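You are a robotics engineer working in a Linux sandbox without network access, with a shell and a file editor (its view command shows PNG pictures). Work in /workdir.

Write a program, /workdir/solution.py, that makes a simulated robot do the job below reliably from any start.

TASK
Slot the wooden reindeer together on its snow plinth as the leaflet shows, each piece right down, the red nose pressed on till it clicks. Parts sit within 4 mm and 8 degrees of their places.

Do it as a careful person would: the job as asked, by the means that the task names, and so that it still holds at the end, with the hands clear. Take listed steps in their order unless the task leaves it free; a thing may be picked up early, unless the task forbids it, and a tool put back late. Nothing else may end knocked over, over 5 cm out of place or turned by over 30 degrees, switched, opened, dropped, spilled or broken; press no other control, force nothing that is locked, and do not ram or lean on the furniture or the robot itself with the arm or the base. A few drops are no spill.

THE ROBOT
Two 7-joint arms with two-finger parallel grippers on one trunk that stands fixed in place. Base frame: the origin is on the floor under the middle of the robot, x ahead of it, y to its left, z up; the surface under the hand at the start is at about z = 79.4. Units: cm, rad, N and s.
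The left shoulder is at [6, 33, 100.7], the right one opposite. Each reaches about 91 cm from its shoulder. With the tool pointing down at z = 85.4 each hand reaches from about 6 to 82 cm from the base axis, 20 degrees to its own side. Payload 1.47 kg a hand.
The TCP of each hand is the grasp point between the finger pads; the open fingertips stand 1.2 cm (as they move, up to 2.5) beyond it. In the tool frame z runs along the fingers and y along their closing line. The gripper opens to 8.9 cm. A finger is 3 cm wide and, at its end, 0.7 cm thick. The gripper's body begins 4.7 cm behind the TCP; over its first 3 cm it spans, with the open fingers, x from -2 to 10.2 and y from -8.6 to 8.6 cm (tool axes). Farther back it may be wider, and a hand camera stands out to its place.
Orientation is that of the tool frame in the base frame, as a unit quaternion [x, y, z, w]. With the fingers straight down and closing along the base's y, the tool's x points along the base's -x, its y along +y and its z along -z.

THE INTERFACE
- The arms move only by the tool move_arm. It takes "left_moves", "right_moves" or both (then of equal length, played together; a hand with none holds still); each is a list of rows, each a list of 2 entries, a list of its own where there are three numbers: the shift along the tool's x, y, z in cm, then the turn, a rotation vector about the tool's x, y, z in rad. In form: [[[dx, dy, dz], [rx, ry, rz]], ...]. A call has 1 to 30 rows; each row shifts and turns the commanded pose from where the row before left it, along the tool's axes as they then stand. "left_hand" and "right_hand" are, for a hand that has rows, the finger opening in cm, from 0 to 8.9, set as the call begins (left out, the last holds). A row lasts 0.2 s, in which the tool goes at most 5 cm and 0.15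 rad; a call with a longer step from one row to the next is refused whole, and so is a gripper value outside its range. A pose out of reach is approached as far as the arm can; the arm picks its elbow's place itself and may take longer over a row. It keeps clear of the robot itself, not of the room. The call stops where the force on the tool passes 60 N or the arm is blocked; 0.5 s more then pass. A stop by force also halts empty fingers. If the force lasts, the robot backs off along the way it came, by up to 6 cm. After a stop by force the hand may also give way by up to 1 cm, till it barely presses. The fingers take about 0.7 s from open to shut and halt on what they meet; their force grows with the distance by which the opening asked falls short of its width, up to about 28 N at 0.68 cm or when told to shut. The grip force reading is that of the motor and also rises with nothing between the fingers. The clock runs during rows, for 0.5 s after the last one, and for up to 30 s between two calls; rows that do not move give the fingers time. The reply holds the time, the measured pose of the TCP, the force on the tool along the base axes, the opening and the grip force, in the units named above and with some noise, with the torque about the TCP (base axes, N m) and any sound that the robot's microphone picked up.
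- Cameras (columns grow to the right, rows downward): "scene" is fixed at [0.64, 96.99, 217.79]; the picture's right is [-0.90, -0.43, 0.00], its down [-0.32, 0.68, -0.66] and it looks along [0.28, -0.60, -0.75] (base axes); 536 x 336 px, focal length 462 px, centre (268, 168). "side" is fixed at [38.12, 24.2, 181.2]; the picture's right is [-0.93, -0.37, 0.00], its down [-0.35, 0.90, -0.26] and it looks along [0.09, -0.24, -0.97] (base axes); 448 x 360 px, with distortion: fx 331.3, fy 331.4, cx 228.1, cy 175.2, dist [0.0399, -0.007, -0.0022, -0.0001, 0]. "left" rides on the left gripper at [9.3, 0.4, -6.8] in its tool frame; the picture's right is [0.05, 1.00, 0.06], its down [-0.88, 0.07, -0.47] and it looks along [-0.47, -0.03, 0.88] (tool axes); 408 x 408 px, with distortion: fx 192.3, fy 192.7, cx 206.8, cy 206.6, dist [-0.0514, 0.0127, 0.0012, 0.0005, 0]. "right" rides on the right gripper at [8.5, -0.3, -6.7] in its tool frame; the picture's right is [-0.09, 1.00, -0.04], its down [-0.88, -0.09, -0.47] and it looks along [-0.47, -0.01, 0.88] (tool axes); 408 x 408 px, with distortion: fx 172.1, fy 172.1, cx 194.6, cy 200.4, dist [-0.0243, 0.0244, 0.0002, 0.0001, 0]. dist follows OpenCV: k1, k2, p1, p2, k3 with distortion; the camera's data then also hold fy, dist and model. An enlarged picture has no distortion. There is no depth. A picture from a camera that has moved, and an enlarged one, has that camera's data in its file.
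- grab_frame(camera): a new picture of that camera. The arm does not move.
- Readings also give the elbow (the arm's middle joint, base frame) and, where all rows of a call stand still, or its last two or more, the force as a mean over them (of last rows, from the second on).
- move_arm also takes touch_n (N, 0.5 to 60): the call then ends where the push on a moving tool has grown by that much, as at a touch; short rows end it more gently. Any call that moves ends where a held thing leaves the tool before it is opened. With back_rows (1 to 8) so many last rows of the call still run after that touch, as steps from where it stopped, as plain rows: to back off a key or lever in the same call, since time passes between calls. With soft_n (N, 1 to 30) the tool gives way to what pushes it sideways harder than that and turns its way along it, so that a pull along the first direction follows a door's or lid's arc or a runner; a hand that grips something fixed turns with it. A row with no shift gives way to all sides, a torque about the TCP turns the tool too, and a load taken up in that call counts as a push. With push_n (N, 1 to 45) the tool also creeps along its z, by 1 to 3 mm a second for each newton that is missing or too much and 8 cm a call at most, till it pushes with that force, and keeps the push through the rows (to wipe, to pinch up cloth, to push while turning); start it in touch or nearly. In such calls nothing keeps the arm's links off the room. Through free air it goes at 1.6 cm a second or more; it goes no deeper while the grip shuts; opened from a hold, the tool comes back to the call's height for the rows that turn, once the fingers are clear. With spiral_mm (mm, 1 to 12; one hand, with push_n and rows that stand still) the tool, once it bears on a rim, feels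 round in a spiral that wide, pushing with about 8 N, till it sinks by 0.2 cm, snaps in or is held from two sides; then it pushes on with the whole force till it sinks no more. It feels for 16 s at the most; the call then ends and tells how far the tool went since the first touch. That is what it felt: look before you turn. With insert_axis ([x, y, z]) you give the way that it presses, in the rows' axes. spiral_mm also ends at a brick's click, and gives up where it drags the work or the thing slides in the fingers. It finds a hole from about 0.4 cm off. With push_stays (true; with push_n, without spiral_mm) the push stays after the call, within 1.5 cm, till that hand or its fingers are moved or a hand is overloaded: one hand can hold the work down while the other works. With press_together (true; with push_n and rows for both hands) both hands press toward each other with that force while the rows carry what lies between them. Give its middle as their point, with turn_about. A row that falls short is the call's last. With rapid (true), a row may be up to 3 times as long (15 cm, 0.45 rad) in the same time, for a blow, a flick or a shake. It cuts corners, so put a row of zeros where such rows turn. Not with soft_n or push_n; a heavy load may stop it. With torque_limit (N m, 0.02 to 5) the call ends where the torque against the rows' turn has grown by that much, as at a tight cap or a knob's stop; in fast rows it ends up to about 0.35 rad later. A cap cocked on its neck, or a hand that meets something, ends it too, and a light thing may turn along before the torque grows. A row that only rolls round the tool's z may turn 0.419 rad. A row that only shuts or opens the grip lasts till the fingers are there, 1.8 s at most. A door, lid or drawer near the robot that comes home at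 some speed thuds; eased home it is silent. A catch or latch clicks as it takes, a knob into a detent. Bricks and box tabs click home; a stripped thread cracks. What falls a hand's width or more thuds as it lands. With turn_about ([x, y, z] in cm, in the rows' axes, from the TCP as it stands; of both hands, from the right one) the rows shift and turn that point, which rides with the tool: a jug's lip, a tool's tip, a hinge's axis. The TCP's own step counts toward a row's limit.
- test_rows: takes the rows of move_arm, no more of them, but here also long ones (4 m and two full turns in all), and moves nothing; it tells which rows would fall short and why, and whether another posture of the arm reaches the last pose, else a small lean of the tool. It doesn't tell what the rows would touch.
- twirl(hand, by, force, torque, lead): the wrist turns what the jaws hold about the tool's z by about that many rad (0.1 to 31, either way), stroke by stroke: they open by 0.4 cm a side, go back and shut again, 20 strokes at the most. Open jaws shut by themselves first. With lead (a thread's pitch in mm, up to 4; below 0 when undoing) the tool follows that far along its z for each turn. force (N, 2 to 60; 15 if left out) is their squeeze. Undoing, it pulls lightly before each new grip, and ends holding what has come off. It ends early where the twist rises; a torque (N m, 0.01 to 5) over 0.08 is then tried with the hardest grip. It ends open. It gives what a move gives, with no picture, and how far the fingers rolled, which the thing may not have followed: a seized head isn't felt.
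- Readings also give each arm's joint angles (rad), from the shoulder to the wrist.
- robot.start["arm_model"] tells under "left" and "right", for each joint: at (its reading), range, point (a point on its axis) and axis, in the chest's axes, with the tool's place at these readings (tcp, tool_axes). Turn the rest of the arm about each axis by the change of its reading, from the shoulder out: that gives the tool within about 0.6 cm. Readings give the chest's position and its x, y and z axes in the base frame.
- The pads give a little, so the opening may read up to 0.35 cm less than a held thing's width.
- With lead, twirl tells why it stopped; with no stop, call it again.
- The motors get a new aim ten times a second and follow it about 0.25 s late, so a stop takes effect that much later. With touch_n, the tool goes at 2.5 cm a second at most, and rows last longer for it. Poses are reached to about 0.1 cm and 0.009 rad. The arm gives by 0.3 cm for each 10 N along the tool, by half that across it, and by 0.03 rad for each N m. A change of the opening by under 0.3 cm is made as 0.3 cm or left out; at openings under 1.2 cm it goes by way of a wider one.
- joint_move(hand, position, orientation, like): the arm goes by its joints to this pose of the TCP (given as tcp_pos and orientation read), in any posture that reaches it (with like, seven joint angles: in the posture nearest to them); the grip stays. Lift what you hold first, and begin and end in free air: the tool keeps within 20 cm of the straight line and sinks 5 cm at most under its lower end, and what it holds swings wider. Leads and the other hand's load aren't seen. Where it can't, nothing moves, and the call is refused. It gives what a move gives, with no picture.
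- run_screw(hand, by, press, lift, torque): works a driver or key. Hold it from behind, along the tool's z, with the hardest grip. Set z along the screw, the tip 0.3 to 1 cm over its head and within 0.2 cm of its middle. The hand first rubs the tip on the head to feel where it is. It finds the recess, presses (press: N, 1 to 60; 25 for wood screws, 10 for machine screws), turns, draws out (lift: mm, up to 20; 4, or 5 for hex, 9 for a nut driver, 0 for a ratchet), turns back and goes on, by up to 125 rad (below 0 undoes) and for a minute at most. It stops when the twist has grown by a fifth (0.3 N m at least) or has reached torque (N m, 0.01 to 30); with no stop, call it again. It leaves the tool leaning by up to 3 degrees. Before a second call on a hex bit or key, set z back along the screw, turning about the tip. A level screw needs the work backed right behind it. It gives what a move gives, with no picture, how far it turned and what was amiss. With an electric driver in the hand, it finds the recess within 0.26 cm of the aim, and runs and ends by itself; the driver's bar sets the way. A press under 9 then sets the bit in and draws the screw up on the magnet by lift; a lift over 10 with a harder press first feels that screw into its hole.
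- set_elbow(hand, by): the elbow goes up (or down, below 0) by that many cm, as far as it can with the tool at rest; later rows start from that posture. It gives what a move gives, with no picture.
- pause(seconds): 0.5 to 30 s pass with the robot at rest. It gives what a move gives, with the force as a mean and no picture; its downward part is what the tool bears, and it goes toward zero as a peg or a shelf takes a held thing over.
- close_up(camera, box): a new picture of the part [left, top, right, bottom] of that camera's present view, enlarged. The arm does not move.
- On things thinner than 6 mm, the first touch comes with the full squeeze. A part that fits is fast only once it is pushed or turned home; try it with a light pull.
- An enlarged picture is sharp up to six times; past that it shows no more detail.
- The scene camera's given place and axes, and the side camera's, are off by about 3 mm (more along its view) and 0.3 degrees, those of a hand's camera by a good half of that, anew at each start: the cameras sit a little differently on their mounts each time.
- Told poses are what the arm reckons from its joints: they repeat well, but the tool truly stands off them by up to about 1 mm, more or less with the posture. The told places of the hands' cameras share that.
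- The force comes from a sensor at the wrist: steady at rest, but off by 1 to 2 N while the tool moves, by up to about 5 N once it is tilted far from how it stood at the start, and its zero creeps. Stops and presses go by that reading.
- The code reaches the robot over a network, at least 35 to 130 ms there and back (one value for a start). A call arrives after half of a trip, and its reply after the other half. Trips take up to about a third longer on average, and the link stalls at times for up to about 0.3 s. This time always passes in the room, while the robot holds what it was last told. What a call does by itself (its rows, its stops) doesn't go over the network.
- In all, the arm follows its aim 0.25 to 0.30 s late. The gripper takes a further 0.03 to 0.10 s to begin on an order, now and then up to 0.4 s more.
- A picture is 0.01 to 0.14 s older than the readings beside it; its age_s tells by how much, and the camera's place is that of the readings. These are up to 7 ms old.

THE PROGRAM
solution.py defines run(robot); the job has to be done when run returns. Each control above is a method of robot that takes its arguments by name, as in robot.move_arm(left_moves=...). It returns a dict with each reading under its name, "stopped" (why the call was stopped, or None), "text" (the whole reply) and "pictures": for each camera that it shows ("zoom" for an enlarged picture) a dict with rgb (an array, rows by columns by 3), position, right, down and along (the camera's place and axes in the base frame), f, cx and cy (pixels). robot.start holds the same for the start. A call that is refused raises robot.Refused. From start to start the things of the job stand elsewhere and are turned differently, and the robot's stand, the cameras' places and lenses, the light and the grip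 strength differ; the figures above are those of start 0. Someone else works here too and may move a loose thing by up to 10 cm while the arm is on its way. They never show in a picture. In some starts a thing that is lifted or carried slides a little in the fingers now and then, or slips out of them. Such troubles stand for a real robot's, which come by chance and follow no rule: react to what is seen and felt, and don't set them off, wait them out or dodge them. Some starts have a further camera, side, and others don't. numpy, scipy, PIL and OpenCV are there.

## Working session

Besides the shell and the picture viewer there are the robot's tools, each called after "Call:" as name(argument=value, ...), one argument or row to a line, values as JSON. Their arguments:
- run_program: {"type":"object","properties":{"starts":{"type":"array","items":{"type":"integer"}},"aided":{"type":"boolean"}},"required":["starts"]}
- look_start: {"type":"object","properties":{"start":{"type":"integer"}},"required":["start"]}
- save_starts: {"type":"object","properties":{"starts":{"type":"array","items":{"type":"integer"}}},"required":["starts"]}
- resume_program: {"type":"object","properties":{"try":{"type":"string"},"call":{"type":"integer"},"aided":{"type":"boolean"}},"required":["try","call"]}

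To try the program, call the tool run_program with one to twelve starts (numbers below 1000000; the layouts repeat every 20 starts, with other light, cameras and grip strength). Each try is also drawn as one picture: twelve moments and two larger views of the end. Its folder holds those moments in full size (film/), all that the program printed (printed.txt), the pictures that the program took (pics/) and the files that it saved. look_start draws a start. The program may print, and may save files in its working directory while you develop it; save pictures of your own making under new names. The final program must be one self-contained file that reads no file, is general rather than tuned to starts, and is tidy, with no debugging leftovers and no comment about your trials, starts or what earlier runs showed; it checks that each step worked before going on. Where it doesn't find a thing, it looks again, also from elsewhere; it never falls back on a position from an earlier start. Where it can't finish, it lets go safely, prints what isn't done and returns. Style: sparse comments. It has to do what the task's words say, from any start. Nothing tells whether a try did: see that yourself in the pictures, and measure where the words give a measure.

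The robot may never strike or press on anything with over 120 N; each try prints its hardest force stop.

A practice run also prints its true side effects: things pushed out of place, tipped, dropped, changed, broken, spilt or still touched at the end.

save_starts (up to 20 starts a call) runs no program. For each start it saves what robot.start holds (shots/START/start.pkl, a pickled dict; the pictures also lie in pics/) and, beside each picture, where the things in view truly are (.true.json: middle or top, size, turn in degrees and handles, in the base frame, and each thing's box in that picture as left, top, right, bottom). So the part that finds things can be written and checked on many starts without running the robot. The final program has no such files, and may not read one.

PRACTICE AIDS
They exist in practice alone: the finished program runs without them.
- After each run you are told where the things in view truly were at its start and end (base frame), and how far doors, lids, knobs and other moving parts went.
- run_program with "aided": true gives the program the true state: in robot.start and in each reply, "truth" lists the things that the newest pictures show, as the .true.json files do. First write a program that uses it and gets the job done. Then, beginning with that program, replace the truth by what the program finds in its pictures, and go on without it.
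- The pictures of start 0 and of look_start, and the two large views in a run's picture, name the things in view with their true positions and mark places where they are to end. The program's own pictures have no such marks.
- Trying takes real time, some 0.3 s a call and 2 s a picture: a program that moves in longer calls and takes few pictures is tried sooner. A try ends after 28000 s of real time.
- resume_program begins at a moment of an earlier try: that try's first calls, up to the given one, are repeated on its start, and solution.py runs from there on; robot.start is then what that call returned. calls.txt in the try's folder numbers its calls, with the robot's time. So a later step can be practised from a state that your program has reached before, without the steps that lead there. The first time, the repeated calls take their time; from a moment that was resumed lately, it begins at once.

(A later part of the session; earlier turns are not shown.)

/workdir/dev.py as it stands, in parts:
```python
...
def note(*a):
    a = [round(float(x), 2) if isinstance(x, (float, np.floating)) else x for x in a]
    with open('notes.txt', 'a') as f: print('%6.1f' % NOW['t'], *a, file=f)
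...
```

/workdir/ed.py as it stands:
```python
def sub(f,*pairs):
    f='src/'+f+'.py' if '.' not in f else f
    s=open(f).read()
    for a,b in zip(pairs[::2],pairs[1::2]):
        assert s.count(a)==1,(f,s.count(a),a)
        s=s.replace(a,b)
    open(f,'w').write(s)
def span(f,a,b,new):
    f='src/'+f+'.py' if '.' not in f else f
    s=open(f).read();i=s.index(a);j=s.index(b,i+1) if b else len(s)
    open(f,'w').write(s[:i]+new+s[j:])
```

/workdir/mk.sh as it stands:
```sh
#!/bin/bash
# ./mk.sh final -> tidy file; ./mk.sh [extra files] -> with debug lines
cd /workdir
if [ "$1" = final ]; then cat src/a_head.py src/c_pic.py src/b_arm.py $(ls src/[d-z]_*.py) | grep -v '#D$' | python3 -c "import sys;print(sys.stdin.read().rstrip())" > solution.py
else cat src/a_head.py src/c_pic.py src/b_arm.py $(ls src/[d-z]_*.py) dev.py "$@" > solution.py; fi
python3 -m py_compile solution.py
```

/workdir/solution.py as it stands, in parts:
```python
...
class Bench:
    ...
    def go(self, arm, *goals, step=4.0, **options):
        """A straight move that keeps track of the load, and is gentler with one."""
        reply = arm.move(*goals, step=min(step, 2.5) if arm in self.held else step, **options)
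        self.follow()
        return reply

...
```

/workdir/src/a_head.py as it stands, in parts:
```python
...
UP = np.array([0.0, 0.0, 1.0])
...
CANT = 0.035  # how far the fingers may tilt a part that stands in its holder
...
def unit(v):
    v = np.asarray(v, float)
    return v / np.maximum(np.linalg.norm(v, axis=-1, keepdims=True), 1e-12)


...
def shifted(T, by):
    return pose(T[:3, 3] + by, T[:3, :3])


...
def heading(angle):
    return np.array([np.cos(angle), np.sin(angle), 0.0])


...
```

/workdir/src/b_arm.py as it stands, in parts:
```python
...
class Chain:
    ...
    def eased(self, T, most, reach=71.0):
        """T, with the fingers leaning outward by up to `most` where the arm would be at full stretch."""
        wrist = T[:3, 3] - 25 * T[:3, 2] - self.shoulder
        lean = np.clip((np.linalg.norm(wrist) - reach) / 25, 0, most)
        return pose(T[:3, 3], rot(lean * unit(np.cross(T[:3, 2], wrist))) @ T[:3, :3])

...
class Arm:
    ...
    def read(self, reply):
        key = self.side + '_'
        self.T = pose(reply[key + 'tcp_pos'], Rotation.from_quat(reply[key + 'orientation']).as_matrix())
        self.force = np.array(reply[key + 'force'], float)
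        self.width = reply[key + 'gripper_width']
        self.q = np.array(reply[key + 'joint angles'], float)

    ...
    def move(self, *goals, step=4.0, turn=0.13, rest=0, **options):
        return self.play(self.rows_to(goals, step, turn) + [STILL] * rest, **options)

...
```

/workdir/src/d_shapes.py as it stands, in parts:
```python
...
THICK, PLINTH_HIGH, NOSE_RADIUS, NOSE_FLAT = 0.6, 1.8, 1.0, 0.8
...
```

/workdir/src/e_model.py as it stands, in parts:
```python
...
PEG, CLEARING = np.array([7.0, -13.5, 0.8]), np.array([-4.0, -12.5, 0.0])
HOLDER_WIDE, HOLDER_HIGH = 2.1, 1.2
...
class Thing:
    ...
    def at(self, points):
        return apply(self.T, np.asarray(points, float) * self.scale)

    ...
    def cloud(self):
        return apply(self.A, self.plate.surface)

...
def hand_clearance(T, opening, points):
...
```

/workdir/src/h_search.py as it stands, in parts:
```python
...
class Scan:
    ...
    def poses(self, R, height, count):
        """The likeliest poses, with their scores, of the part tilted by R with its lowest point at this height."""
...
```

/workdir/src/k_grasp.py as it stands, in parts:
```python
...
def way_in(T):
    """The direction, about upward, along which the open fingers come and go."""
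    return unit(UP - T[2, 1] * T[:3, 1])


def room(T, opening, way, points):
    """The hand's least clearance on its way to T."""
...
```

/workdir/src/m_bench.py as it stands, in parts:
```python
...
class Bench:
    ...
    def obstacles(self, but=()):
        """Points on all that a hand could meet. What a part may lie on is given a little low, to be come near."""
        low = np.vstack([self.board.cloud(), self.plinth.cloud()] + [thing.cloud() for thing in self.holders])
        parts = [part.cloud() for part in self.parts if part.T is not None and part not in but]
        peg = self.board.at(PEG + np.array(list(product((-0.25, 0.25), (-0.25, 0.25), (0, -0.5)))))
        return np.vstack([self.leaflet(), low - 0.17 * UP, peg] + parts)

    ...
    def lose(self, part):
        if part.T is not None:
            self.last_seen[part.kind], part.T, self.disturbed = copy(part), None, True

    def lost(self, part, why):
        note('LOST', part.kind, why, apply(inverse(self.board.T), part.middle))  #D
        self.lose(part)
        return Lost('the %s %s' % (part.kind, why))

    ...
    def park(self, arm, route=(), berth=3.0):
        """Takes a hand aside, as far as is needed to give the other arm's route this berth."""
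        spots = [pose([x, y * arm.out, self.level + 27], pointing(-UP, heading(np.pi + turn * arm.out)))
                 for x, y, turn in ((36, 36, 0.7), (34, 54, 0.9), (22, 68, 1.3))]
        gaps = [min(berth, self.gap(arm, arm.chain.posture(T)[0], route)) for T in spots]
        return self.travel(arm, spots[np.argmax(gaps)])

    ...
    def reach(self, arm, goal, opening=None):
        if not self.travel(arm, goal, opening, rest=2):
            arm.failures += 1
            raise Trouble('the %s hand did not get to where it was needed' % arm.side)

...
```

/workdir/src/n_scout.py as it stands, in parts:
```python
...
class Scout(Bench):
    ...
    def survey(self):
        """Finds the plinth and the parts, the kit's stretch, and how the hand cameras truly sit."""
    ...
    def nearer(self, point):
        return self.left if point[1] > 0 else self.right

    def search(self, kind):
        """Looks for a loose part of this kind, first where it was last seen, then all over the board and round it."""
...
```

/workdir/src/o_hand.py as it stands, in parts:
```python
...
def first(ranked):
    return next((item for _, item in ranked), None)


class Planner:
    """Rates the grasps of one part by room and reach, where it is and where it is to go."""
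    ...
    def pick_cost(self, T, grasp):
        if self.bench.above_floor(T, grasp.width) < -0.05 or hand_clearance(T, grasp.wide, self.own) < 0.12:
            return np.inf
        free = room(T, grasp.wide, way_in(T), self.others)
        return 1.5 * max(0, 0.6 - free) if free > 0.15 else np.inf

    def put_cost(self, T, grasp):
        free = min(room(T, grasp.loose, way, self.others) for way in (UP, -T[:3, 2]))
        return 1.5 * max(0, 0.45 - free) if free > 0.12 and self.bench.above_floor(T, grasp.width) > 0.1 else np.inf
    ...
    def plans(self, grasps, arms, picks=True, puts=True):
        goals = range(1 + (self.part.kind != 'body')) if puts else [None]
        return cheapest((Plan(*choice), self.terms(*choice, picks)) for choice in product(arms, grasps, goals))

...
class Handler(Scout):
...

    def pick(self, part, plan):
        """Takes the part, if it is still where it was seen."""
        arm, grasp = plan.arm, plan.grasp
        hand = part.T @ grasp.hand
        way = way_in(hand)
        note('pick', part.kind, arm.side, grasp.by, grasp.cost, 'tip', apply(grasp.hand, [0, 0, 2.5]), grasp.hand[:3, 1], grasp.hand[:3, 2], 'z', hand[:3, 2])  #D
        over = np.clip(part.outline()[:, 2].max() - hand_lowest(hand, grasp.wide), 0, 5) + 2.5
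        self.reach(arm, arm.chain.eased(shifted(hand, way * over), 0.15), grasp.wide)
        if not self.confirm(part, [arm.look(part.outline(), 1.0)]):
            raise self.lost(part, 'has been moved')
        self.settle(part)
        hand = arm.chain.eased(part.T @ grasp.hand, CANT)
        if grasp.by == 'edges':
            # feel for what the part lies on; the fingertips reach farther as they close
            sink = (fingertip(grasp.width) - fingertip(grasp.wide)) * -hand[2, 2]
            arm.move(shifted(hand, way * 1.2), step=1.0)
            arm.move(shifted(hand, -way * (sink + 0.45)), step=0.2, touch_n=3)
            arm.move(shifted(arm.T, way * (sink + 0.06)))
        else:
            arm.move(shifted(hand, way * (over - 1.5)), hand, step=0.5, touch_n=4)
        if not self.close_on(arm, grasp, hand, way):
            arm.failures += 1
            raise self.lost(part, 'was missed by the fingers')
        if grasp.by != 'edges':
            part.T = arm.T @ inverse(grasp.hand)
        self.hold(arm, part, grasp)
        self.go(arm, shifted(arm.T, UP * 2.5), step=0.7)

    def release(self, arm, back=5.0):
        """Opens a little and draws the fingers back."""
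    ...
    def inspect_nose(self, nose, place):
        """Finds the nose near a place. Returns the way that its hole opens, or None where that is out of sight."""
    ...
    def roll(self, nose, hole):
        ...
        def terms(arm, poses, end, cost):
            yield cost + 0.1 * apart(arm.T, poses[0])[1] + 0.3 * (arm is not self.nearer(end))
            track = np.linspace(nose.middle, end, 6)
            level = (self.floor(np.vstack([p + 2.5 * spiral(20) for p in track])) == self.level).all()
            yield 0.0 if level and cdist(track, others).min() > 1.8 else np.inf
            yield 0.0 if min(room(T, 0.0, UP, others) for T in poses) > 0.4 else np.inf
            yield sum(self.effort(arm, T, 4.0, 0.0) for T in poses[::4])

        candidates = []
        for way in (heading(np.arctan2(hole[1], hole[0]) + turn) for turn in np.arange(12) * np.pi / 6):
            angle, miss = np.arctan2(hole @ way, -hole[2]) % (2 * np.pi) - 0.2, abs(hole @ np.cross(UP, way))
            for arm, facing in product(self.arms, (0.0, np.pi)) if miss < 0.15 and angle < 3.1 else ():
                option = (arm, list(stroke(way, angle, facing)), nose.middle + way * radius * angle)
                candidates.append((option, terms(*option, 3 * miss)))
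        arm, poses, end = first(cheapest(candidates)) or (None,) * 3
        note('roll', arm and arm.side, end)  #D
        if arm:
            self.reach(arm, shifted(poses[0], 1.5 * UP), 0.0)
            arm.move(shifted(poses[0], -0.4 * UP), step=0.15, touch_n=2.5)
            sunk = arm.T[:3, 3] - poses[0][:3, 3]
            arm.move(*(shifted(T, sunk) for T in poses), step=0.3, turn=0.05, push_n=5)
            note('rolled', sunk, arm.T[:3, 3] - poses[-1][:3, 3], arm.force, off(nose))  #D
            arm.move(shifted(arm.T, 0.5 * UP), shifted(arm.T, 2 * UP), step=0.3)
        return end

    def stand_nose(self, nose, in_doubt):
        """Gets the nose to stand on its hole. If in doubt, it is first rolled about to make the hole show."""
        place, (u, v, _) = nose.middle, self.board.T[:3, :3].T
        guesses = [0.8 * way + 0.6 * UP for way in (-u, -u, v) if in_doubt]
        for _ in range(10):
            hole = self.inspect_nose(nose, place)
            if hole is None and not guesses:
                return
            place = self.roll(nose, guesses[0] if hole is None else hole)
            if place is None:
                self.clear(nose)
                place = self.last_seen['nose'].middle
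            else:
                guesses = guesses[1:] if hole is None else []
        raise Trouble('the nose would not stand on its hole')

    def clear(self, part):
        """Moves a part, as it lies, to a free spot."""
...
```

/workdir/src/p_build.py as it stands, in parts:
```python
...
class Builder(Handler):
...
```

```bash
cd /workdir; cat > e1.py <<'EOF'
from ed import *
sub('o_hand',
'''    def pick(self, part, plan):
''','''    def way_out(self, arm):
        """The shift that draws a load out from under what overhangs it, or None where it is to go straight up."""
        part, grasp = self.held[arm]
        own, others = part.cloud(), self.obstacles([part])
        others = others[others[:, 2] > own[:, 2].min() + 0.3]
        tall = others[others[:, 2] > self.level + HOLDER_HIGH + 0.3]

        def overhung(shift):
            return ((cdist((own + shift)[:, :2], tall[:, :2]) < 0.5) & (own[:, 2:] < tall[:, 2])).any()

        def free(shift):
            hand = hand_clearance(shifted(arm.T, shift), grasp.width, others)
            return hand > 0.1 and cdist(own + shift, others).min() > 0.3

        ways = [heading(turn) for turn in np.arange(12) * np.pi / 6] if overhung(0.0) else []
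        for far in np.arange(0.5, 8, 0.5):
            ways = [way for way in ways if free(way * far + 0.3 * UP)]
            for way in ways:
                if not overhung(way * far):
                    return way * far + 0.3 * UP
        return None

    def lift(self, arm, unloaded):
        """Lifts a gripped part. If more than its own weight comes along, it is set back and let go."""
        part, aside = self.held[arm][0], self.way_out(arm)
        if aside is not None:
            note('way out', aside)  #D
            self.go(arm, shifted(arm.T, aside), step=0.4, touch_n=4)
        start = arm.T
        self.go(arm, shifted(start, UP * 2.5), step=0.7)
        note('lift', arm.force - unloaded)  #D
        if unloaded[2] - arm.force[2] > 4:
            self.go(arm, start, step=0.3)
            self.release(arm)
            raise self.lost(part, 'is caught')

    def pick(self, part, plan):
''',
'''        hand = arm.chain.eased(part.T @ grasp.hand, CANT)
        if grasp.by == 'edges':''','''        hand, unloaded = arm.chain.eased(part.T @ grasp.hand, CANT), arm.force
        if grasp.by == 'edges':''',
'''        self.go(arm, shifted(arm.T, UP * 2.5), step=0.7)

    def release''','''        self.lift(arm, unloaded)

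    def release''',
'''            yield 0.0 if level and cdist(track, others).min() > 1.8 else np.inf
''','''            run_out = end + 2 * unit(end - nose.middle)
            yield 0.0 if level and cdist([*track, run_out], others).min() > 1.8 else np.inf
''',
'''        guesses = [0.8 * way + 0.6 * UP for way in (-u, -u, v) if in_doubt]
''','''        inward = u if (self.board.at(CLEARING) - place) @ u > 0 else -u
        guesses = [0.8 * way + 0.6 * UP for way in (inward, inward, v) if in_doubt]
''')
EOF
python3 e1.py; cat > x_snag.py <<'EOF'

def _run(robot):
    b = Builder(robot); b.survey()
    nose = next(p for p in b.parts if p.kind == 'nose'); saddle = next(p for p in b.parts if p.kind == 'saddle')
    hold = min(b.holders, key=lambda h: np.linalg.norm(h.middle - saddle.middle))
    u = b.board.T[:3, 0] * np.sign((b.board.at(CLEARING) - hold.middle) @ b.board.T[:3, 0])
    spot = hold.T[:3, 3] + u * (hold.plate.high[0] + NOSE_RADIUS + 0.1) * b.stretch[0]
    def plant():
        planner = Planner(b, nose, None)
        grasps = [g for g in planner.grasps if abs((nose.T @ g.hand)[:3, 1] @ u) < 0.15 and (nose.T @ g.hand)[2, 2] < -0.99]
        plan = first(planner.plans(grasps, [b.nearer(spot)], puts=False)); arm = plan.arm
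        b.pick(nose, plan)
        T = shifted(arm.T, spot - nose.T[:3, 3])
        b.reach(arm, shifted(T, 4 * u + 0.2 * UP)); b.go(arm, shifted(T, 0.15 * UP), step=0.3, touch_n=3); b.go(arm, shifted(arm.T, -0.2 * UP), step=0.1)
        b.release(arm); b.lose(nose); b.search('nose'); b.inspect_nose(nose, nose.middle)
    plant()
    note('TEST guard'); real = b.way_out; b.way_out = lambda arm: None
    try: b.clear(nose); b.search('nose'); b.inspect_nose(nose, nose.middle); b.way_out = real; plant()
    except Trouble as t: print(t); b.search('nose')
    note('TEST way out'); b.way_out = real
    b.stand_nose(nose, True)
    for arm in b.arms: b.park(arm)
EOF
./mk.sh x_snag.py
```

```text
(no output)
```

Call:
run_program(
  starts=[306],
  aided=true,
)

```text
start 306: the program ran to its end; ended at 284 s after 172 calls; force stops 0; side effects: the hand isn't clear of deer saddle; picture: runs/052_start306/film.png
truly, at the start (base frame, cm): pair of legs middle [71.6, 18.0, 71.6], turned -17.0 degrees; pair of legs middle [66.9, 10.4, 71.6], turned 175.0 degrees; reindeer rib middle [65.3, 23.7, 68.8], turned 55.0 degrees; reindeer rib middle [59.0, 14.8, 68.8], turned 55.0 degrees; red saddle middle [55.1, 24.2, 69.1], turned 55.0 degrees; white tail middle [30.3, -7.0, 68.7], turned 62.0 degrees; pair of ears middle [26.7, -17.1, 67.7], turned 66.0 degrees; pair of antlers middle [35.2, -17.6, 70.6], turned 55.0 degrees; reindeer body middle [44.4, -24.0, 71.5], turned -124.0 degrees; red nose middle [31.2, -1.4, 66.9], turned 3.0 degrees; reindeer leaflet middle [65.4, -20.4, 77.6], turned -124.0 degrees; beeswax candle middle [44.0, -50.5, 70.2], turned -172.0 degrees; snow plinth middle [52.0, -1.5, 66.9], turned -125.0 degrees; reindeer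 board middle [48.1, 0.1, 66.3], turned -125.0 degrees; brass candle cup middle [37.1, -49.7, 67.7], turned -179.0 degrees; beeswax candle middle [49.6, -59.1, 70.2], turned -141.0 degrees
truly, at the end (base frame, cm): pair of legs middle [70.8, 11.8, 67.2], turned -20.0 degrees; pair of legs middle [66.0, 5.2, 67.1], turned 171.0 degrees; reindeer rib middle [65.6, 23.6, 68.8], turned 55.0 degrees; reindeer rib middle [59.2, 14.7, 68.8], turned 55.0 degrees; red saddle middle [55.3, 24.2, 69.1], turned 55.0 degrees; white tail middle [30.4, -6.9, 68.7], turned 62.0 degrees; pair of ears middle [26.8, -17.0, 67.7], turned 65.0 degrees; pair of antlers middle [35.3, -17.5, 70.6], turned 55.0 degrees; reindeer body middle [44.4, -24.0, 71.5], turned -124.0 degrees; red nose middle [52.6, 20.3, 66.9], turned -1.0 degrees; reindeer board middle [48.3, 0.1, 66.3], turned -125.0 degrees; snow plinth middle [52.2, -1.5, 66.9], turned -125.0 degrees; beeswax candle middle [44.0, -50.5, 70.2], turned -172.0 degrees; brass candle cup middle [37.1, -49.7, 67.7], turned -179.0 degrees; brass candle cup middle [38.2, -56.2, 67.7], turned -128.0 degrees; beeswax candle middle [44.4, -60.2, 70.2], turned -95.0 degrees
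<run_path>.Lost: the nose is caught
```

```bash
cd /workdir; grep -v "confirm\|view\|found" runs/052_start306/notes.txt | cut -c1-200 | awk '$1>70'
```

```text
 109.5 grip 1.82 1.82 [0.  0.  0.1] [-0.03  0.02  0.03]
 110.9 lift [ 0.1  0.2 -0.5]
 120.9    ! left move_arm [ 0.1 -0.4 -0.8] stopped in row 14 (left hand): touch
 138.9 FOUND nose 0.97 [-18.14 -12.34   0.81] y [0. 1. 0.] z [0. 0. 1.] ('true', array([-0.12,  0.02, -0.04]), 0)
 138.9 search nose [-31.91  -7.91 -25.45  -1.45] #13 cpu 28 s, 283 MB
 153.3 FOUND nose 1.0 [-18.14 -12.3    0.74] y [0. 1. 0.] z [0. 0. 1.] ('true', array([-0.09,  0.  , -0.11]), 0)
 153.3 hole 2.38 -6.57 [0.72 0.66 0.21] 102.36 ('true', array([-0.09,  0.  , -0.11]), 0) #14
 153.3 TEST guard
 153.3 pick nose left ball 0.0 tip [0.   0.   0.19] [ 0. -1.  0.] [ 0.  0. -1.] z [ 0.  0. -1.]
 162.1 grip 1.82 1.82 [-0.2  0.2 -0.4] [-0.03 -0.02 -0.07]
 163.5 lift [-0.3  0.2 -0.2]
 163.5 put down nose (array([-0.,  0.,  1.]), array([ 0.,  0., -1.]))
 171.3    ! left move_arm [-0.1  0.8 -0.3] stopped in row 13 (left hand): touch
 188.9 FOUND nose 0.97 [ -3.58 -11.45   0.82] y [0. 1. 0.] z [0. 0. 1.] ('true', array([-0.07,  0.09, -0.02]), 0)
 188.9 search nose [-15.92   8.08 -24.5   -0.5 ] #25 cpu 30 s, 283 MB
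 203.8 FOUND nose 1.0 [ -3.58 -11.4    0.78] y [0. 1. 0.] z [0. 0. 1.] ('true', array([-0.02,  0.06, -0.07]), 0)
 203.8 hole 0.0 -6.88 [ 0.67 -0.73  0.1 ] 95.77 ('true', array([-0.02,  0.06, -0.07]), 0) #26
 203.8 pick nose left ball 0.0 tip [0.   0.   0.19] [ 0. -1.  0.] [ 0.  0. -1.] z [ 0.  0. -1.]
 212.9 grip 1.82 1.82 [ 0.   0.3 -0.8] [-0.02 -0.01 -0.02]
 214.3 lift [ 0.3  0.2 -0.1]
 223.1    ! left move_arm [-0.2 -0.7 -0.6] stopped in row 14 (left hand): touch
 242.2 FOUND nose 0.98 [-18.12 -12.31   0.8 ] y [0. 1. 0.] z [0. 0. 1.] ('true', array([-0.11, -0.01, -0.05]), 0)
 242.2 search nose [-31.91  -7.91 -25.46  -1.46] #37 cpu 31 s, 283 MB
 257.3 FOUND nose 1.0 [-18.13 -12.29   0.77] y [0. 1. 0.] z [0. 0. 1.] ('true', array([-0.09, -0.01, -0.08]), 0)
 257.3 hole 1.72 -6.8 [0.75 0.63 0.2 ] 101.29 ('true', array([-0.09, -0.01, -0.08]), 0) #38
 257.3 TEST way out
 267.5 FOUND nose 1.0 [-18.13 -12.3    0.75] y [0. 1. 0.] z [0. 0. 1.] ('true', array([-0.09, -0.01, -0.1 ]), 0)
 267.5 hole 0.0 -7.06 [ 0.67 -0.73  0.1 ] 95.77 ('true', array([-0.09, -0.01, -0.1 ]), 0) #39
 267.5 roll None None
 267.5 pick nose left ball 0.0 tip [0.   0.   0.19] [ 0. -1.  0.] [ 0.  0. -1.] z [ 0.  0. -1.]
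 276.7 grip 1.91 1.82 [ 0.5 -0.3 -0.8] [0.04 0.07 0.  ]
 278.3    PLINTH MOVED 100 left move_arm [ 0.  -0.1  1.5]
 278.3 lift [ -1.   -1.8 -10.5]
 280.7    PLINTH MOVED 101 left move_arm [ 0.2  0.  -1.4]
 283.9 LOST nose is caught [-18.35 -12.08   0.83]
 283.9 Traceback (most recent call last):
  File "solution.py", line 2384, in run
    try: _run(robot)
         ~~~~^^^^^^^
  File "solution.py", line 2407, in _run
    b.stand_nose(nose, True)
    ~~~~~~~~~~~~^^^^^^^^^^^^
  File "solution.py", line 1986, in stand_nose
    self.clear(nose)
    ~~~~~~~~~~^^^^^^
  File "solution.py", line 1998, in clear
    self.pick(part, plan)
    ~~~~~~~~~^^^^^^^^^^^^
  File "solution.py", line 1832, in pick
    self.lift(arm, unloaded)
    ~~~~~~~~~^^^^^^^^^^^^^^^
  File "solution.py", line 1804, in lift
    raise self.lost(part, 'is caught')
<run_path>.Lost: the nose is caught
 283.9 END cpu 33 s, 283 MB
```

View /workdir/runs/052_start306/film.png

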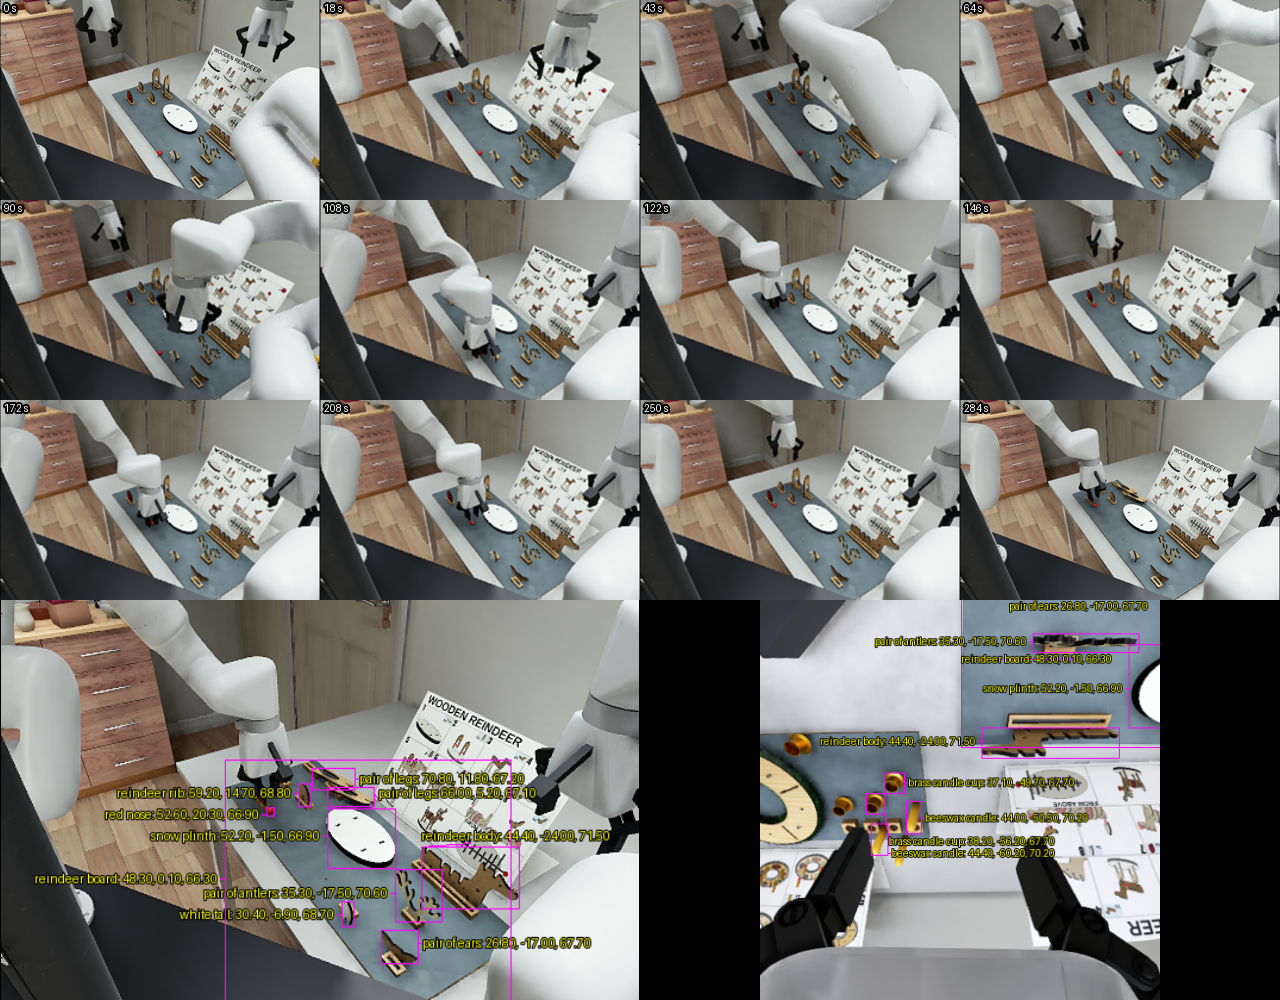

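```bash
cd /workdir; cat > e2.py <<'EOF'
from ed import *
sub('o_hand',
'''        free = room(T, grasp.wide, way_in(T), self.others)
        return 1.5 * max(0, 0.6 - free) if free > 0.15 else np.inf
''','''        free = room(T, grasp.wide, way_in(T), self.others)
        if free < 0.15 or hand_clearance(T, grasp.width, self.others) < 0.1:
            return np.inf
        return 1.5 * max(0, 0.6 - free)
''',
'''        self.go(arm, shifted(start, UP * 2.5), step=0.7)
        note('lift', arm.force - unloaded)  #D
        if unloaded[2] - arm.force[2] > 4:
            self.go(arm, start, step=0.3)
            self.release(arm)
            raise self.lost(part, 'is caught')
''','''        for height in (0.6, 2.5):
            self.go(arm, shifted(start, UP * height), step=0.3 * height)
            note('lift', arm.force - unloaded)  #D
            if unloaded[2] - arm.force[2] > 5:
                self.go(arm, start, step=0.15)
                self.release(arm)
                arm.failures += 1
                raise self.lost(part, 'is caught')
''')
EOF
python3 e2.py; cat > x_snag.py <<'EOF'

def _run(robot):
    b = Builder(robot); b.survey()
    nose = next(p for p in b.parts if p.kind == 'nose')
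    def plant(kind, gap):
        thing = next(p for p in b.parts if p.kind == kind)
        hold = min(b.holders, key=lambda h: np.linalg.norm(h.middle - thing.middle))
        u = b.board.T[:3, 0] * np.sign((b.board.at(CLEARING) - hold.middle) @ b.board.T[:3, 0])
        spot = hold.T[:3, 3] + u * (hold.plate.high[0] + NOSE_RADIUS + gap) * b.stretch[0]
        planner = Planner(b, nose, None); tall = planner.others[planner.others[:, 2] > b.level + 1.5]
        grasps = [g for g in planner.grasps if abs((nose.T @ g.hand)[:3, 1] @ u) < 0.15 and room(shifted(nose.T @ g.hand, spot - nose.T[:3, 3]), g.width, u, tall) > 0.4
                  and ((nose.T @ g.hand)[:3, 3] - nose.middle) @ u > 0.7]
        plan = first(planner.plans(grasps, [b.nearer(spot)], puts=False)); arm = plan.arm
        b.pick(nose, plan)
        T = shifted(arm.T, spot - nose.T[:3, 3])
        b.reach(arm, shifted(T, 7 * u + 1.2 * UP)); b.go(arm, shifted(T, 0.15 * UP), step=0.3, touch_n=3); b.go(arm, shifted(arm.T, -0.2 * UP), step=0.1)
        b.release(arm); b.lose(nose); b.search('nose'); b.inspect_nose(nose, nose.middle)
    plant('saddle', 0.1)
    note('TEST holder'); b.stand_nose(nose, True)
    plant('antlers', 1.2)
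    note('TEST way out'); b.clear(nose)
    for arm in b.arms: b.park(arm)
EOF
./mk.sh x_snag.py
```

```text
(no output)
```

Call:
run_program(
  starts=[306,301],
  aided=true,
)

```text
start 306: the program ran to its end; ended at 265 s after 167 calls; force stops 0; side effects: none; picture: runs/053_start306/film.png
truly, at the start (base frame, cm): pair of legs middle [71.6, 18.0, 71.6], turned -17.0 degrees; pair of legs middle [66.9, 10.4, 71.6], turned 175.0 degrees; reindeer rib middle [65.3, 23.7, 68.8], turned 55.0 degrees; reindeer rib middle [59.0, 14.8, 68.8], turned 55.0 degrees; red saddle middle [55.1, 24.2, 69.1], turned 55.0 degrees; white tail middle [30.3, -7.0, 68.7], turned 62.0 degrees; pair of ears middle [26.7, -17.1, 67.7], turned 66.0 degrees; pair of antlers middle [35.2, -17.6, 70.6], turned 55.0 degrees; reindeer body middle [44.4, -24.0, 71.5], turned -124.0 degrees; red nose middle [31.2, -1.4, 66.9], turned 3.0 degrees; reindeer leaflet middle [65.4, -20.4, 77.6], turned -124.0 degrees; beeswax candle middle [44.0, -50.5, 70.2], turned -172.0 degrees; snow plinth middle [52.0, -1.5, 66.9], turned -125.0 degrees; reindeer board middle [48.1, 0.1, 66.3], turned -125.0 degrees; brass candle cup middle [37.1, -49.7, 67.7], turned -179.0 degrees; beeswax candle middle [49.6, -59.1, 70.2], turned -141.0 degrees
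truly, at the end (base frame, cm): pair of legs middle [71.6, 18.0, 71.6], turned -17.0 degrees; pair of legs middle [66.9, 10.4, 71.6], turned 175.0 degrees; reindeer rib middle [65.3, 23.7, 68.8], turned 55.0 degrees; reindeer rib middle [59.0, 14.8, 68.8], turned 55.0 degrees; red saddle middle [55.0, 24.2, 69.1], turned 55.0 degrees; white tail middle [30.3, -7.0, 68.7], turned 62.0 degrees; pair of ears middle [26.7, -17.1, 67.7], turned 66.0 degrees; pair of antlers middle [35.1, -17.6, 70.6], turned 55.0 degrees; reindeer body middle [44.3, -24.0, 71.5], turned -124.0 degrees; red nose middle [36.1, 3.4, 67.0], turned -95.0 degrees; reindeer board middle [48.1, 0.1, 66.3], turned -125.0 degrees; snow plinth middle [52.0, -1.5, 66.9], turned -125.0 degrees; beeswax candle middle [44.0, -50.5, 70.2], turned -172.0 degrees; brass candle cup middle [37.1, -49.7, 67.7], turned -179.0 degrees; brass candle cup middle [38.2, -56.2, 67.7], turned -128.0 degrees; beeswax candle middle [44.4, -60.2, 70.2], turned -95.0 degrees
<run_path>.Lost: the nose is not where it was

start 301: the program ran to its end; ended at 248 s after 148 calls; force stops 0; side effects: none; picture: runs/053_start301/film.png
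truly, at the start (base frame, cm): pair of legs middle [68.8, 27.4, 78.1], turned 6.0 degrees; pair of legs middle [65.3, 14.4, 78.1], turned 20.0 degrees; reindeer rib middle [57.5, 29.1, 75.3], turned 68.0 degrees; reindeer rib middle [56.3, 16.7, 75.3], turned 76.0 degrees; red saddle middle [48.8, 24.6, 75.6], turned 76.0 degrees; white tail middle [37.8, -14.8, 75.2], turned 76.0 degrees; pair of ears middle [36.3, -27.3, 74.3], turned 82.0 degrees; pair of antlers middle [46.8, -24.3, 77.1], turned 77.0 degrees; reindeer body middle [54.7, -27.5, 78.1], turned -104.0 degrees; red nose middle [41.3, -4.1, 73.5], turned -19.0 degrees; snow plinth middle [55.6, -2.2, 73.5], turned -104.0 degrees; reindeer board middle [51.1, -2.1, 72.9], turned -104.0 degrees; reindeer leaflet middle [82.1, -14.4, 84.7], turned -121.0 degrees
truly, at the end (base frame, cm): pair of legs middle [68.8, 27.4, 78.1], turned 6.0 degrees; pair of legs middle [65.3, 14.4, 78.1], turned 20.0 degrees; reindeer rib middle [57.5, 29.1, 75.3], turned 68.0 degrees; reindeer rib middle [56.3, 16.7, 75.3], turned 76.0 degrees; red saddle middle [48.8, 24.6, 75.6], turned 76.0 degrees; white tail middle [37.8, -14.8, 75.2], turned 76.0 degrees; pair of ears middle [36.3, -27.3, 74.3], turned 82.0 degrees; pair of antlers middle [46.8, -24.3, 77.1], turned 77.0 degrees; reindeer body middle [54.7, -27.5, 78.1], turned -104.0 degrees; red nose middle [47.4, 7.8, 73.5], turned -60.0 degrees; reindeer board middle [51.1, -2.1, 72.9], turned -104.0 degrees; snow plinth middle [55.6, -2.2, 73.5], turned -104.0 degrees
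<run_path>.Lost: the nose is not where it was
```

```bash
cd /workdir; for s in 306 301; do grep -v "confirm\|view\|found\|hole\|  ~\|^    \|search" runs/053_start$s/notes.txt | cut -c1-170 | tail -n +3; done; cat j4.py
```

```text
  69.6 crowded left
 107.4 grip 1.82 1.82 [ 0.3  0.  -0.1] [0.06 0.05 0.07]
 108.8 lift [ 0.3 -0.2 -0.3]
 110.0 lift [ 0.2  0.2 -0.3]
 139.3 FOUND nose 0.99 [-18.48 -12.19   0.77] y [0. 1. 0.] z [0. 0. 1.] ('true', array([-0.1 ,  0.01, -0.08]), 0)
 155.2 FOUND nose 1.0 [-18.49 -12.19   0.78] y [0. 1. 0.] z [0. 0. 1.] ('true', array([-0.09,  0.02, -0.08]), 0)
 155.2 TEST holder
 164.0 FOUND nose 1.0 [-18.48 -12.19   0.79] y [0. 1. 0.] z [0. 0. 1.] ('true', array([-0.09,  0.01, -0.07]), 0)
 164.0 roll None None
 164.0 pick nose left ball 0.54 tip [0.9  0.   0.19] [ 0. -1.  0.] [ 0.  0. -1.] z [ 0.  0. -1.]
 174.1 grip 1.82 1.82 [0.2 0.3 1.8] [ 0.04 -0.05  0.16]
 175.5 lift [-0.4  0.   0.2]
 176.7 lift [-0.2  0.1  0.1]
 176.7 put down nose (array([ 0., -0.,  1.]), array([ 0.,  0., -1.]))
 184.5    ! left move_arm [0.2 0.4 0.2] stopped in row 13 (left hand): touch
 196.0 FOUND nose 1.0 [ -3.61 -11.46   0.77] y [0. 1. 0.] z [0. 0. 1.] ('true', array([-0.04,  0.02, -0.09]), 0)
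 196.0 roll left [43.6   6.51 66.81]
 203.3    ! left move_arm [ 0.   0.  -0.4] stopped in row 13 (left hand): touch
 207.3 rolled [ 0.1  -0.05 -0.  ] [ 0.24 -0.11  0.12] [0.5 0.5 4.3] ('true', array([ 1.36,  2.32, -0.19]), 66)
 218.6 FOUND nose 0.99 [ -0.96 -11.11   0.8 ] y [0. 1. 0.] z [0. 0. 1.] ('true', array([-0.08,  0.05, -0.16]), 67)
 218.6 roll left [42.36  4.14 66.84]
 226.0    ! left move_arm [-0.2  0.1  0.2] stopped in row 13 (left hand): touch
 230.1 rolled [ 0.07 -0.02 -0.02] [ 0.27 -0.03 -0.01] [ 0.9 -1.1  3.9] ('true', array([ 0.92,  1.55, -0.16]), 171)
 240.1 FOUND nose 1.0 [  0.82 -10.96   0.88] y [0. 1. 0.] z [0. 0. 1.] ('true', array([-0.08,  0.02,  0.02]), 180)
 240.1 roll left [40.01  3.21 66.92]
 248.8    ! left move_arm [-0.6  0.4  1. ] stopped in row 13 (left hand): touch
 255.2 rolled [-0.02 -0.06  0.01] [ 0.3  -0.16 -0.46] [13.   3.7 19.1] ('true', array([ 5.62,  0.82, -0.08]), 67)
 265.1 Traceback (most recent call last):
  File "solution.py", line 2388, in run
  File "solution.py", line 2409, in _run
  File "solution.py", line 1985, in stand_nose
  File "solution.py", line 1937, in inspect_nose
<run_path>.Lost: the nose is not where it was

 265.1 END cpu 29 s, 283 MB
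 103.7 grip 1.92 1.95 [-0.4  0.4  0.4] [0.01 0.07 0.08]
 105.2 lift [-0.5  0.7  0.1]
 106.5 lift [-0.6  0.4 -0.4]
 137.8 FOUND nose 0.97 [-19.75 -13.17   0.75] y [-0.  1.  0.] z [0. 0. 1.] ('true', array([-0.04,  0.04, -0.13]), 0)
 153.7 FOUND nose 1.0 [-19.76 -13.15   0.75] y [-0.  1.  0.] z [0. 0. 1.] ('true', array([-0.02,  0.03, -0.13]), 0)
 153.7 TEST holder
 164.1 FOUND nose 1.0 [-19.75 -13.15   0.76] y [-0.  1.  0.] z [0. 0. 1.] ('true', array([-0.02,  0.03, -0.12]), 0)
 164.1 roll None None
 164.1 pick nose left ball 0.27 tip [0.45 0.   0.19] [ 0. -1.  0.] [ 0.  0. -1.] z [ 0.  0. -1.]
 173.9 grip 1.92 1.95 [-0.4  0.2 -0.3] [ 0.08 -0.02  0.03]
 175.4 lift [-0.1  0.1 -0.1]
 176.7 lift [ 0.1  0.2 -0.5]
 176.7 put down nose (array([-0., -0.,  1.]), array([ 0.,  0., -1.]))
 186.3    ! left move_arm [-0.6  0.2  0.3] stopped in row 13 (left hand): touch
 199.7 FOUND nose 1.0 [ -3.94 -12.2    0.77] y [-0.  1.  0.] z [0. 0. 1.] ('true', array([-0.05, -0.04, -0.11]), 0)
 199.7 roll left [44.18  2.71 73.39]
 208.5    ! left move_arm [-0.6  0.4  0.1] stopped in row 13 (left hand): touch
 212.6 rolled [ 0.01 -0.09 -0.07] [-0.   -0.13  0.18] [0.  0.7 6.4] ('true', array([ 0.65,  3.16, -0.21]), 43)
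 224.7 FOUND nose 0.96 [ -0.1  -12.35   0.88] y [-0.  1.  0.] z [0. 0. 1.] ('true', array([-0.04,  0.08, -0.1 ]), 84)
 224.7 roll left [44.28  2.17 73.5 ]
 236.2 rolled [ 0.04 -0.03 -0.49] [ 0.03 -0.24 -1.87] [-1.9 -3.1  5.7] ('true', array([-3.84, -6.92, -0.  ]), 146)
 247.9 Traceback (most recent call last):
  File "solution.py", line 2388, in run
  File "solution.py", line 2409, in _run
  File "solution.py", line 1985, in stand_nose
  File "solution.py", line 1937, in inspect_nose
<run_path>.Lost: the nose is not where it was

 247.9 END cpu 30 s, 291 MB
import pickle,sys,numpy as np
np.set_printoptions(precision=2,suppress=True,linewidth=200)
run, t0, t1 = sys.argv[1], float(sys.argv[2]), float(sys.argv[3])
d = pickle.load(open(f'runs/{run}/log.pkl', 'rb')); B=np.linalg.inv(d['fits'][0]['things'][0][1])
for i,c in enumerate(d['calls']):
    if t0<=c['t']<=t1: print(i,c['t'],c['control'],c['side'],(B@c['T'])[:3,3],(B@c['T'])[:3,2],c['width'],c['q'])
```

```bash
cd /workdir; cat > f10.py <<'EOF'
import glob,re
for f in sorted(glob.glob('runs/0[3-9]*_start*/notes.txt')):
    L=open(f).read().split('\n');tilt=None;out=[]
    for i,l in enumerate(L):
        m=re.search(r"'true', array\(\[(.*?)\]\), (\d+)\)",l)
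        if 'FOUND nose' in l and m: out.append('%s@%d'%(m[2],float(l[:6])))
        if ' rolled ' in l and m:
            d=[float(x) for x in m[1].split(',')];v=re.findall(r'\[(.*?)\]',l)
            out.append('[roll%s %.1fcm sink %s ->%s]'%('' if 'touch' in L[i-1] else ' NOTOUCH',(d[0]**2+d[1]**2)**.5,v[1].split()[2],m[2]))
    if any('roll' in o for o in out): print(f[5:17],' '.join(out))
EOF
python3 f10.py | cut -c1-900; grep -n "def spot_hole" -A32 src/*.py
```

```text
035_start14/ 122@99 122@152 [roll 2.1cm sink -0.3 ->6] 0@180 73@213 122@244 [roll 2.0cm sink -0.38 ->1] 0@274 66@307
035_start34/ 180@99 146@150 [roll 2.4cm sink -0.2 ->1] 0@180
036_start0/n 0@201 0@300 0@313 [roll 3.7cm sink 0.13 ->37] 65@337 65@377 [roll 2.2cm sink 0.07 ->57] 65@401 [roll 2.1cm sink 0.03 ->101] 147@428 [roll 2.5cm sink -0.19 ->12] 0@456
036_start1/n 0@327 66@374 66@392 66@440 [roll 1.7cm sink -0.03 ->157] 146@468 [roll 2.4cm sink -0.14 ->2] 0@492
036_start123 0@231 0@271 [roll 2.9cm sink 0.07 ->43] 66@300 [roll 1.9cm sink -0.08 ->110] 146@322 146@353 [roll 2.2cm sink -0.27 ->0] 0@384
036_start125 0@196 119@242 119@255 119@308 [roll 1.8cm sink -0.08 ->9] 0@331
036_start14/ 122@214 122@267 [roll 2.0cm sink -0.25 ->6] 0@297
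036_start20/ 0@295 147@361 147@378 147@423 [roll 2.5cm sink -0.05 ->12] 0@461 147@514 147@531 147@570 [roll 2.6cm sink -0.09 ->3] 0@600
036_start34/ 180@269 180@324 [roll 4.4cm sink 0.47 ->20] 0@356
037_start14/ 122@203 122@256 [roll 2.1cm sink -0.26 ->6] 0@288
038_start128 0@215 74@290 74@298 67@345 [roll 2.2cm sink -0.08 ->44] 145@372 [roll 2.4cm sink -0.16 ->3] 0@400
038_start14/ 122@210 122@270 [roll 1.9cm sink -0.33 ->1] 0@300
038_start34/ 180@211 180@269 [roll 3.9cm sink 0.26 ->19] 0@302
039_start134 146@202 146@254 [roll 2.5cm sink -0.12 ->6] 0@284
039_start135 0@214 145@442 145@461 145@498 [roll 1.9cm sink -0.45 ->0] 0@523 145@645 145@659 145@699 [roll 1.9cm sink -0.41 ->157] 129@732 121@767 [roll 1.9cm sink -0.2 ->6] 0@805 0@919 0@934 0@984 [roll 2.1cm sink -0.07 ->6] 0@1014 [roll 2.3cm sink -0.11 ->5] 0@1037 [roll 2.8cm sink -0.05 ->5] 0@1063 [roll 2.3cm sink -0.14 ->1] 0@1086 [roll 2.3cm sink -0.1 ->3] 0@1119 [roll NOTOUCH 2.4cm sink 0.01 ->0] 0@1141 [roll 2.9cm sink -0.09 ->3] 0@1172 0@1188 [roll 2.5cm sink -0.14 ->3] 0@1213 [roll 2.5cm sink -0.06 ->5] 0@1245 [roll 2.2cm sink -0.12 ->5] 0@1270 [roll 2.4cm sink -0.11 ->4] 0@1302 [roll 2.5cm sink -0.09 ->6] 0@1332 0@1362 [roll 2.4cm sink -0.04 ->7] 0@1398 [roll 2.1cm sink -0.2 ->1] 0@1436 0@1446 [roll 2.5cm sink -0.07 ->4] 0@1471 [roll 2.3cm sink -0.04 ->7] 0@1507 [roll 2.3cm sink -0.14 ->6] 0@1532 [roll 2.6cm sink -0.1 ->6] 0@1564 [roll 2.5cm sink -0.15 ->2] 0@1589 0@1623 [roll
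039_start143 0@472 0@505 [roll 2.9cm sink 0.01 ->60] 66@532 [roll 1.9cm sink -0.22 ->103] 146@556 146@585 [roll 2.1cm sink -0.3 ->0] 0@619
040_start149 0@246 147@320 147@341 147@389 [roll 2.6cm sink -0.27 ->8] 0@434
041_start148 0@231 0@277 0@306 [roll 3.8cm sink 0.22 ->33] 0@334 [roll 3.7cm sink 0.2 ->40] 145@364 145@410 [roll 2.3cm sink -0.02 ->16] 0@449
041_start154 0@210 0@266 [roll 3.2cm sink 0.18 ->48] 73@304 [roll 1.9cm sink -0.08 ->139] 146@330 [roll 2.4cm sink -0.27 ->2] 0@354
042_start163 0@237 0@287 [roll 2.8cm sink 0.05 ->64] 66@315 [roll 2.0cm sink -0.21 ->173] 180@340 [roll 3.8cm sink 0.35 ->32] 66@366 66@501 66@514 [roll 1.9cm sink -0.05 ->127] 121@541 [roll 1.8cm sink -0.27 ->7] 0@564
053_start301 0@137 0@153 0@164 0@199 [roll 3.2cm sink 0.18 ->43] 84@224 [roll NOTOUCH 7.9cm sink -1.87 ->146]
053_start306 0@139 0@155 0@164 0@196 [roll 2.7cm sink 0.12 ->66] 67@218 [roll 1.8cm sink -0.01 ->171] 180@240 [roll 5.7cm sink -0.46 ->67]
src/h_search.py:171:def spot_hole(nose, pictures):
src/h_search.py-172-    """The way that the nose's hole opens, or None if no picture shows its rim, the one sharp ring on the bead."""
src/h_search.py-173-    ways, angles = spiral(6000), np.arange(20) * np.pi / 10
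src/h_search.py-174-    ways = ways[ways[:, 2] > 0.1]
src/h_search.py-175-    a = unit(np.cross(ways, [0.3, 1.0, 0.1]))
src/h_search.py-176-    ring = a[:, None] * np.cos(angles)[:, None] + np.cross(ways, a)[:, None] * np.sin(angles)[:, None]
src/h_search.py-177-    scores, weights = np.zeros(len(ways)), np.full(len(ways), 0.3)
src/h_search.py-178-    for picture in pictures:
src/h_search.py-179-        light = np.log(picture.smooth[..., 0] + 10)
src/h_search.py-180-        rings = [sample(light, picture.project(nose.middle + (NOSE_FLAT * ways[:, None] + r * ring) * nose.stretch[0]))
src/h_search.py-181-                 for r in (0.28, 0.34, 0.4, 0.46, 0.52)]
src/h_search.py-182-        sharp = np.percentile(np.subtract(rings[2:], rings[:-2]).max(0), 25, axis=1)
src/h_search.py-183-        weight = ramp(ways @ unit(picture.T[:3, 3] - nose.middle), 0.3, 0.6)
src/h_search.py-184-        scores += weight * sharp
src/h_search.py-185-        weights += weight
src/h_search.py-186-    scores /= weights
src/h_search.py-187-    note('hole', 100 * scores.max(), 100 * np.median(scores), ways[scores.argmax()], np.degrees(np.arccos(-ways[scores.argmax(), 2])), off(nose), shot('hole', pictures, [nose]))  #D
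src/h_search.py-188-    return unit(np.maximum(scores - 0.85 * scores.max(), 0) @ ways) if scores.max() > 0.06 else None
src/h_search.py-189-
src/h_search.py-190-
```

```bash
cd /workdir; cat > e3.py <<'EOF'
from ed import *
sub('o_hand',
'''            for arm, facing in product(self.arms, (0.0, np.pi)) if miss < 0.15 and angle < 3.1 else ():
''','''            if miss > 0.15 or angle > 3.1:
                continue
            angle = angle if angle < 2.6 else 0.8  # half a turn takes two strokes
            for arm, facing in product(self.arms, (0.0, np.pi)):
''',
'''            arm.move(shifted(poses[0], -0.4 * UP), step=0.15, touch_n=2.5)
            sunk = arm.T[:3, 3] - poses[0][:3, 3]
            arm.move(*(shifted(T, sunk) for T in poses), step=0.3, turn=0.05, push_n=5)
            note(''','''            if arm.move(shifted(poses[0], -0.7 * UP), step=0.15, touch_n=2.5)['stopped']:
                sunk = arm.T[:3, 3] - poses[0][:3, 3]
                arm.move(*(shifted(T, sunk) for T in poses), step=0.3, turn=0.05, push_n=5)
                note(''')
sub('x_snag.py',"    plant('saddle', 0.1)\n    note('TEST holder'); b.stand_nose(nose, True)\n","","b.clear(nose)\n","b.stand_nose(nose, True); b.stand_nose(nose, True)\n")
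EOF
python3 e3.py; ./mk.sh x_snag.py
```

```text
(no output)
```

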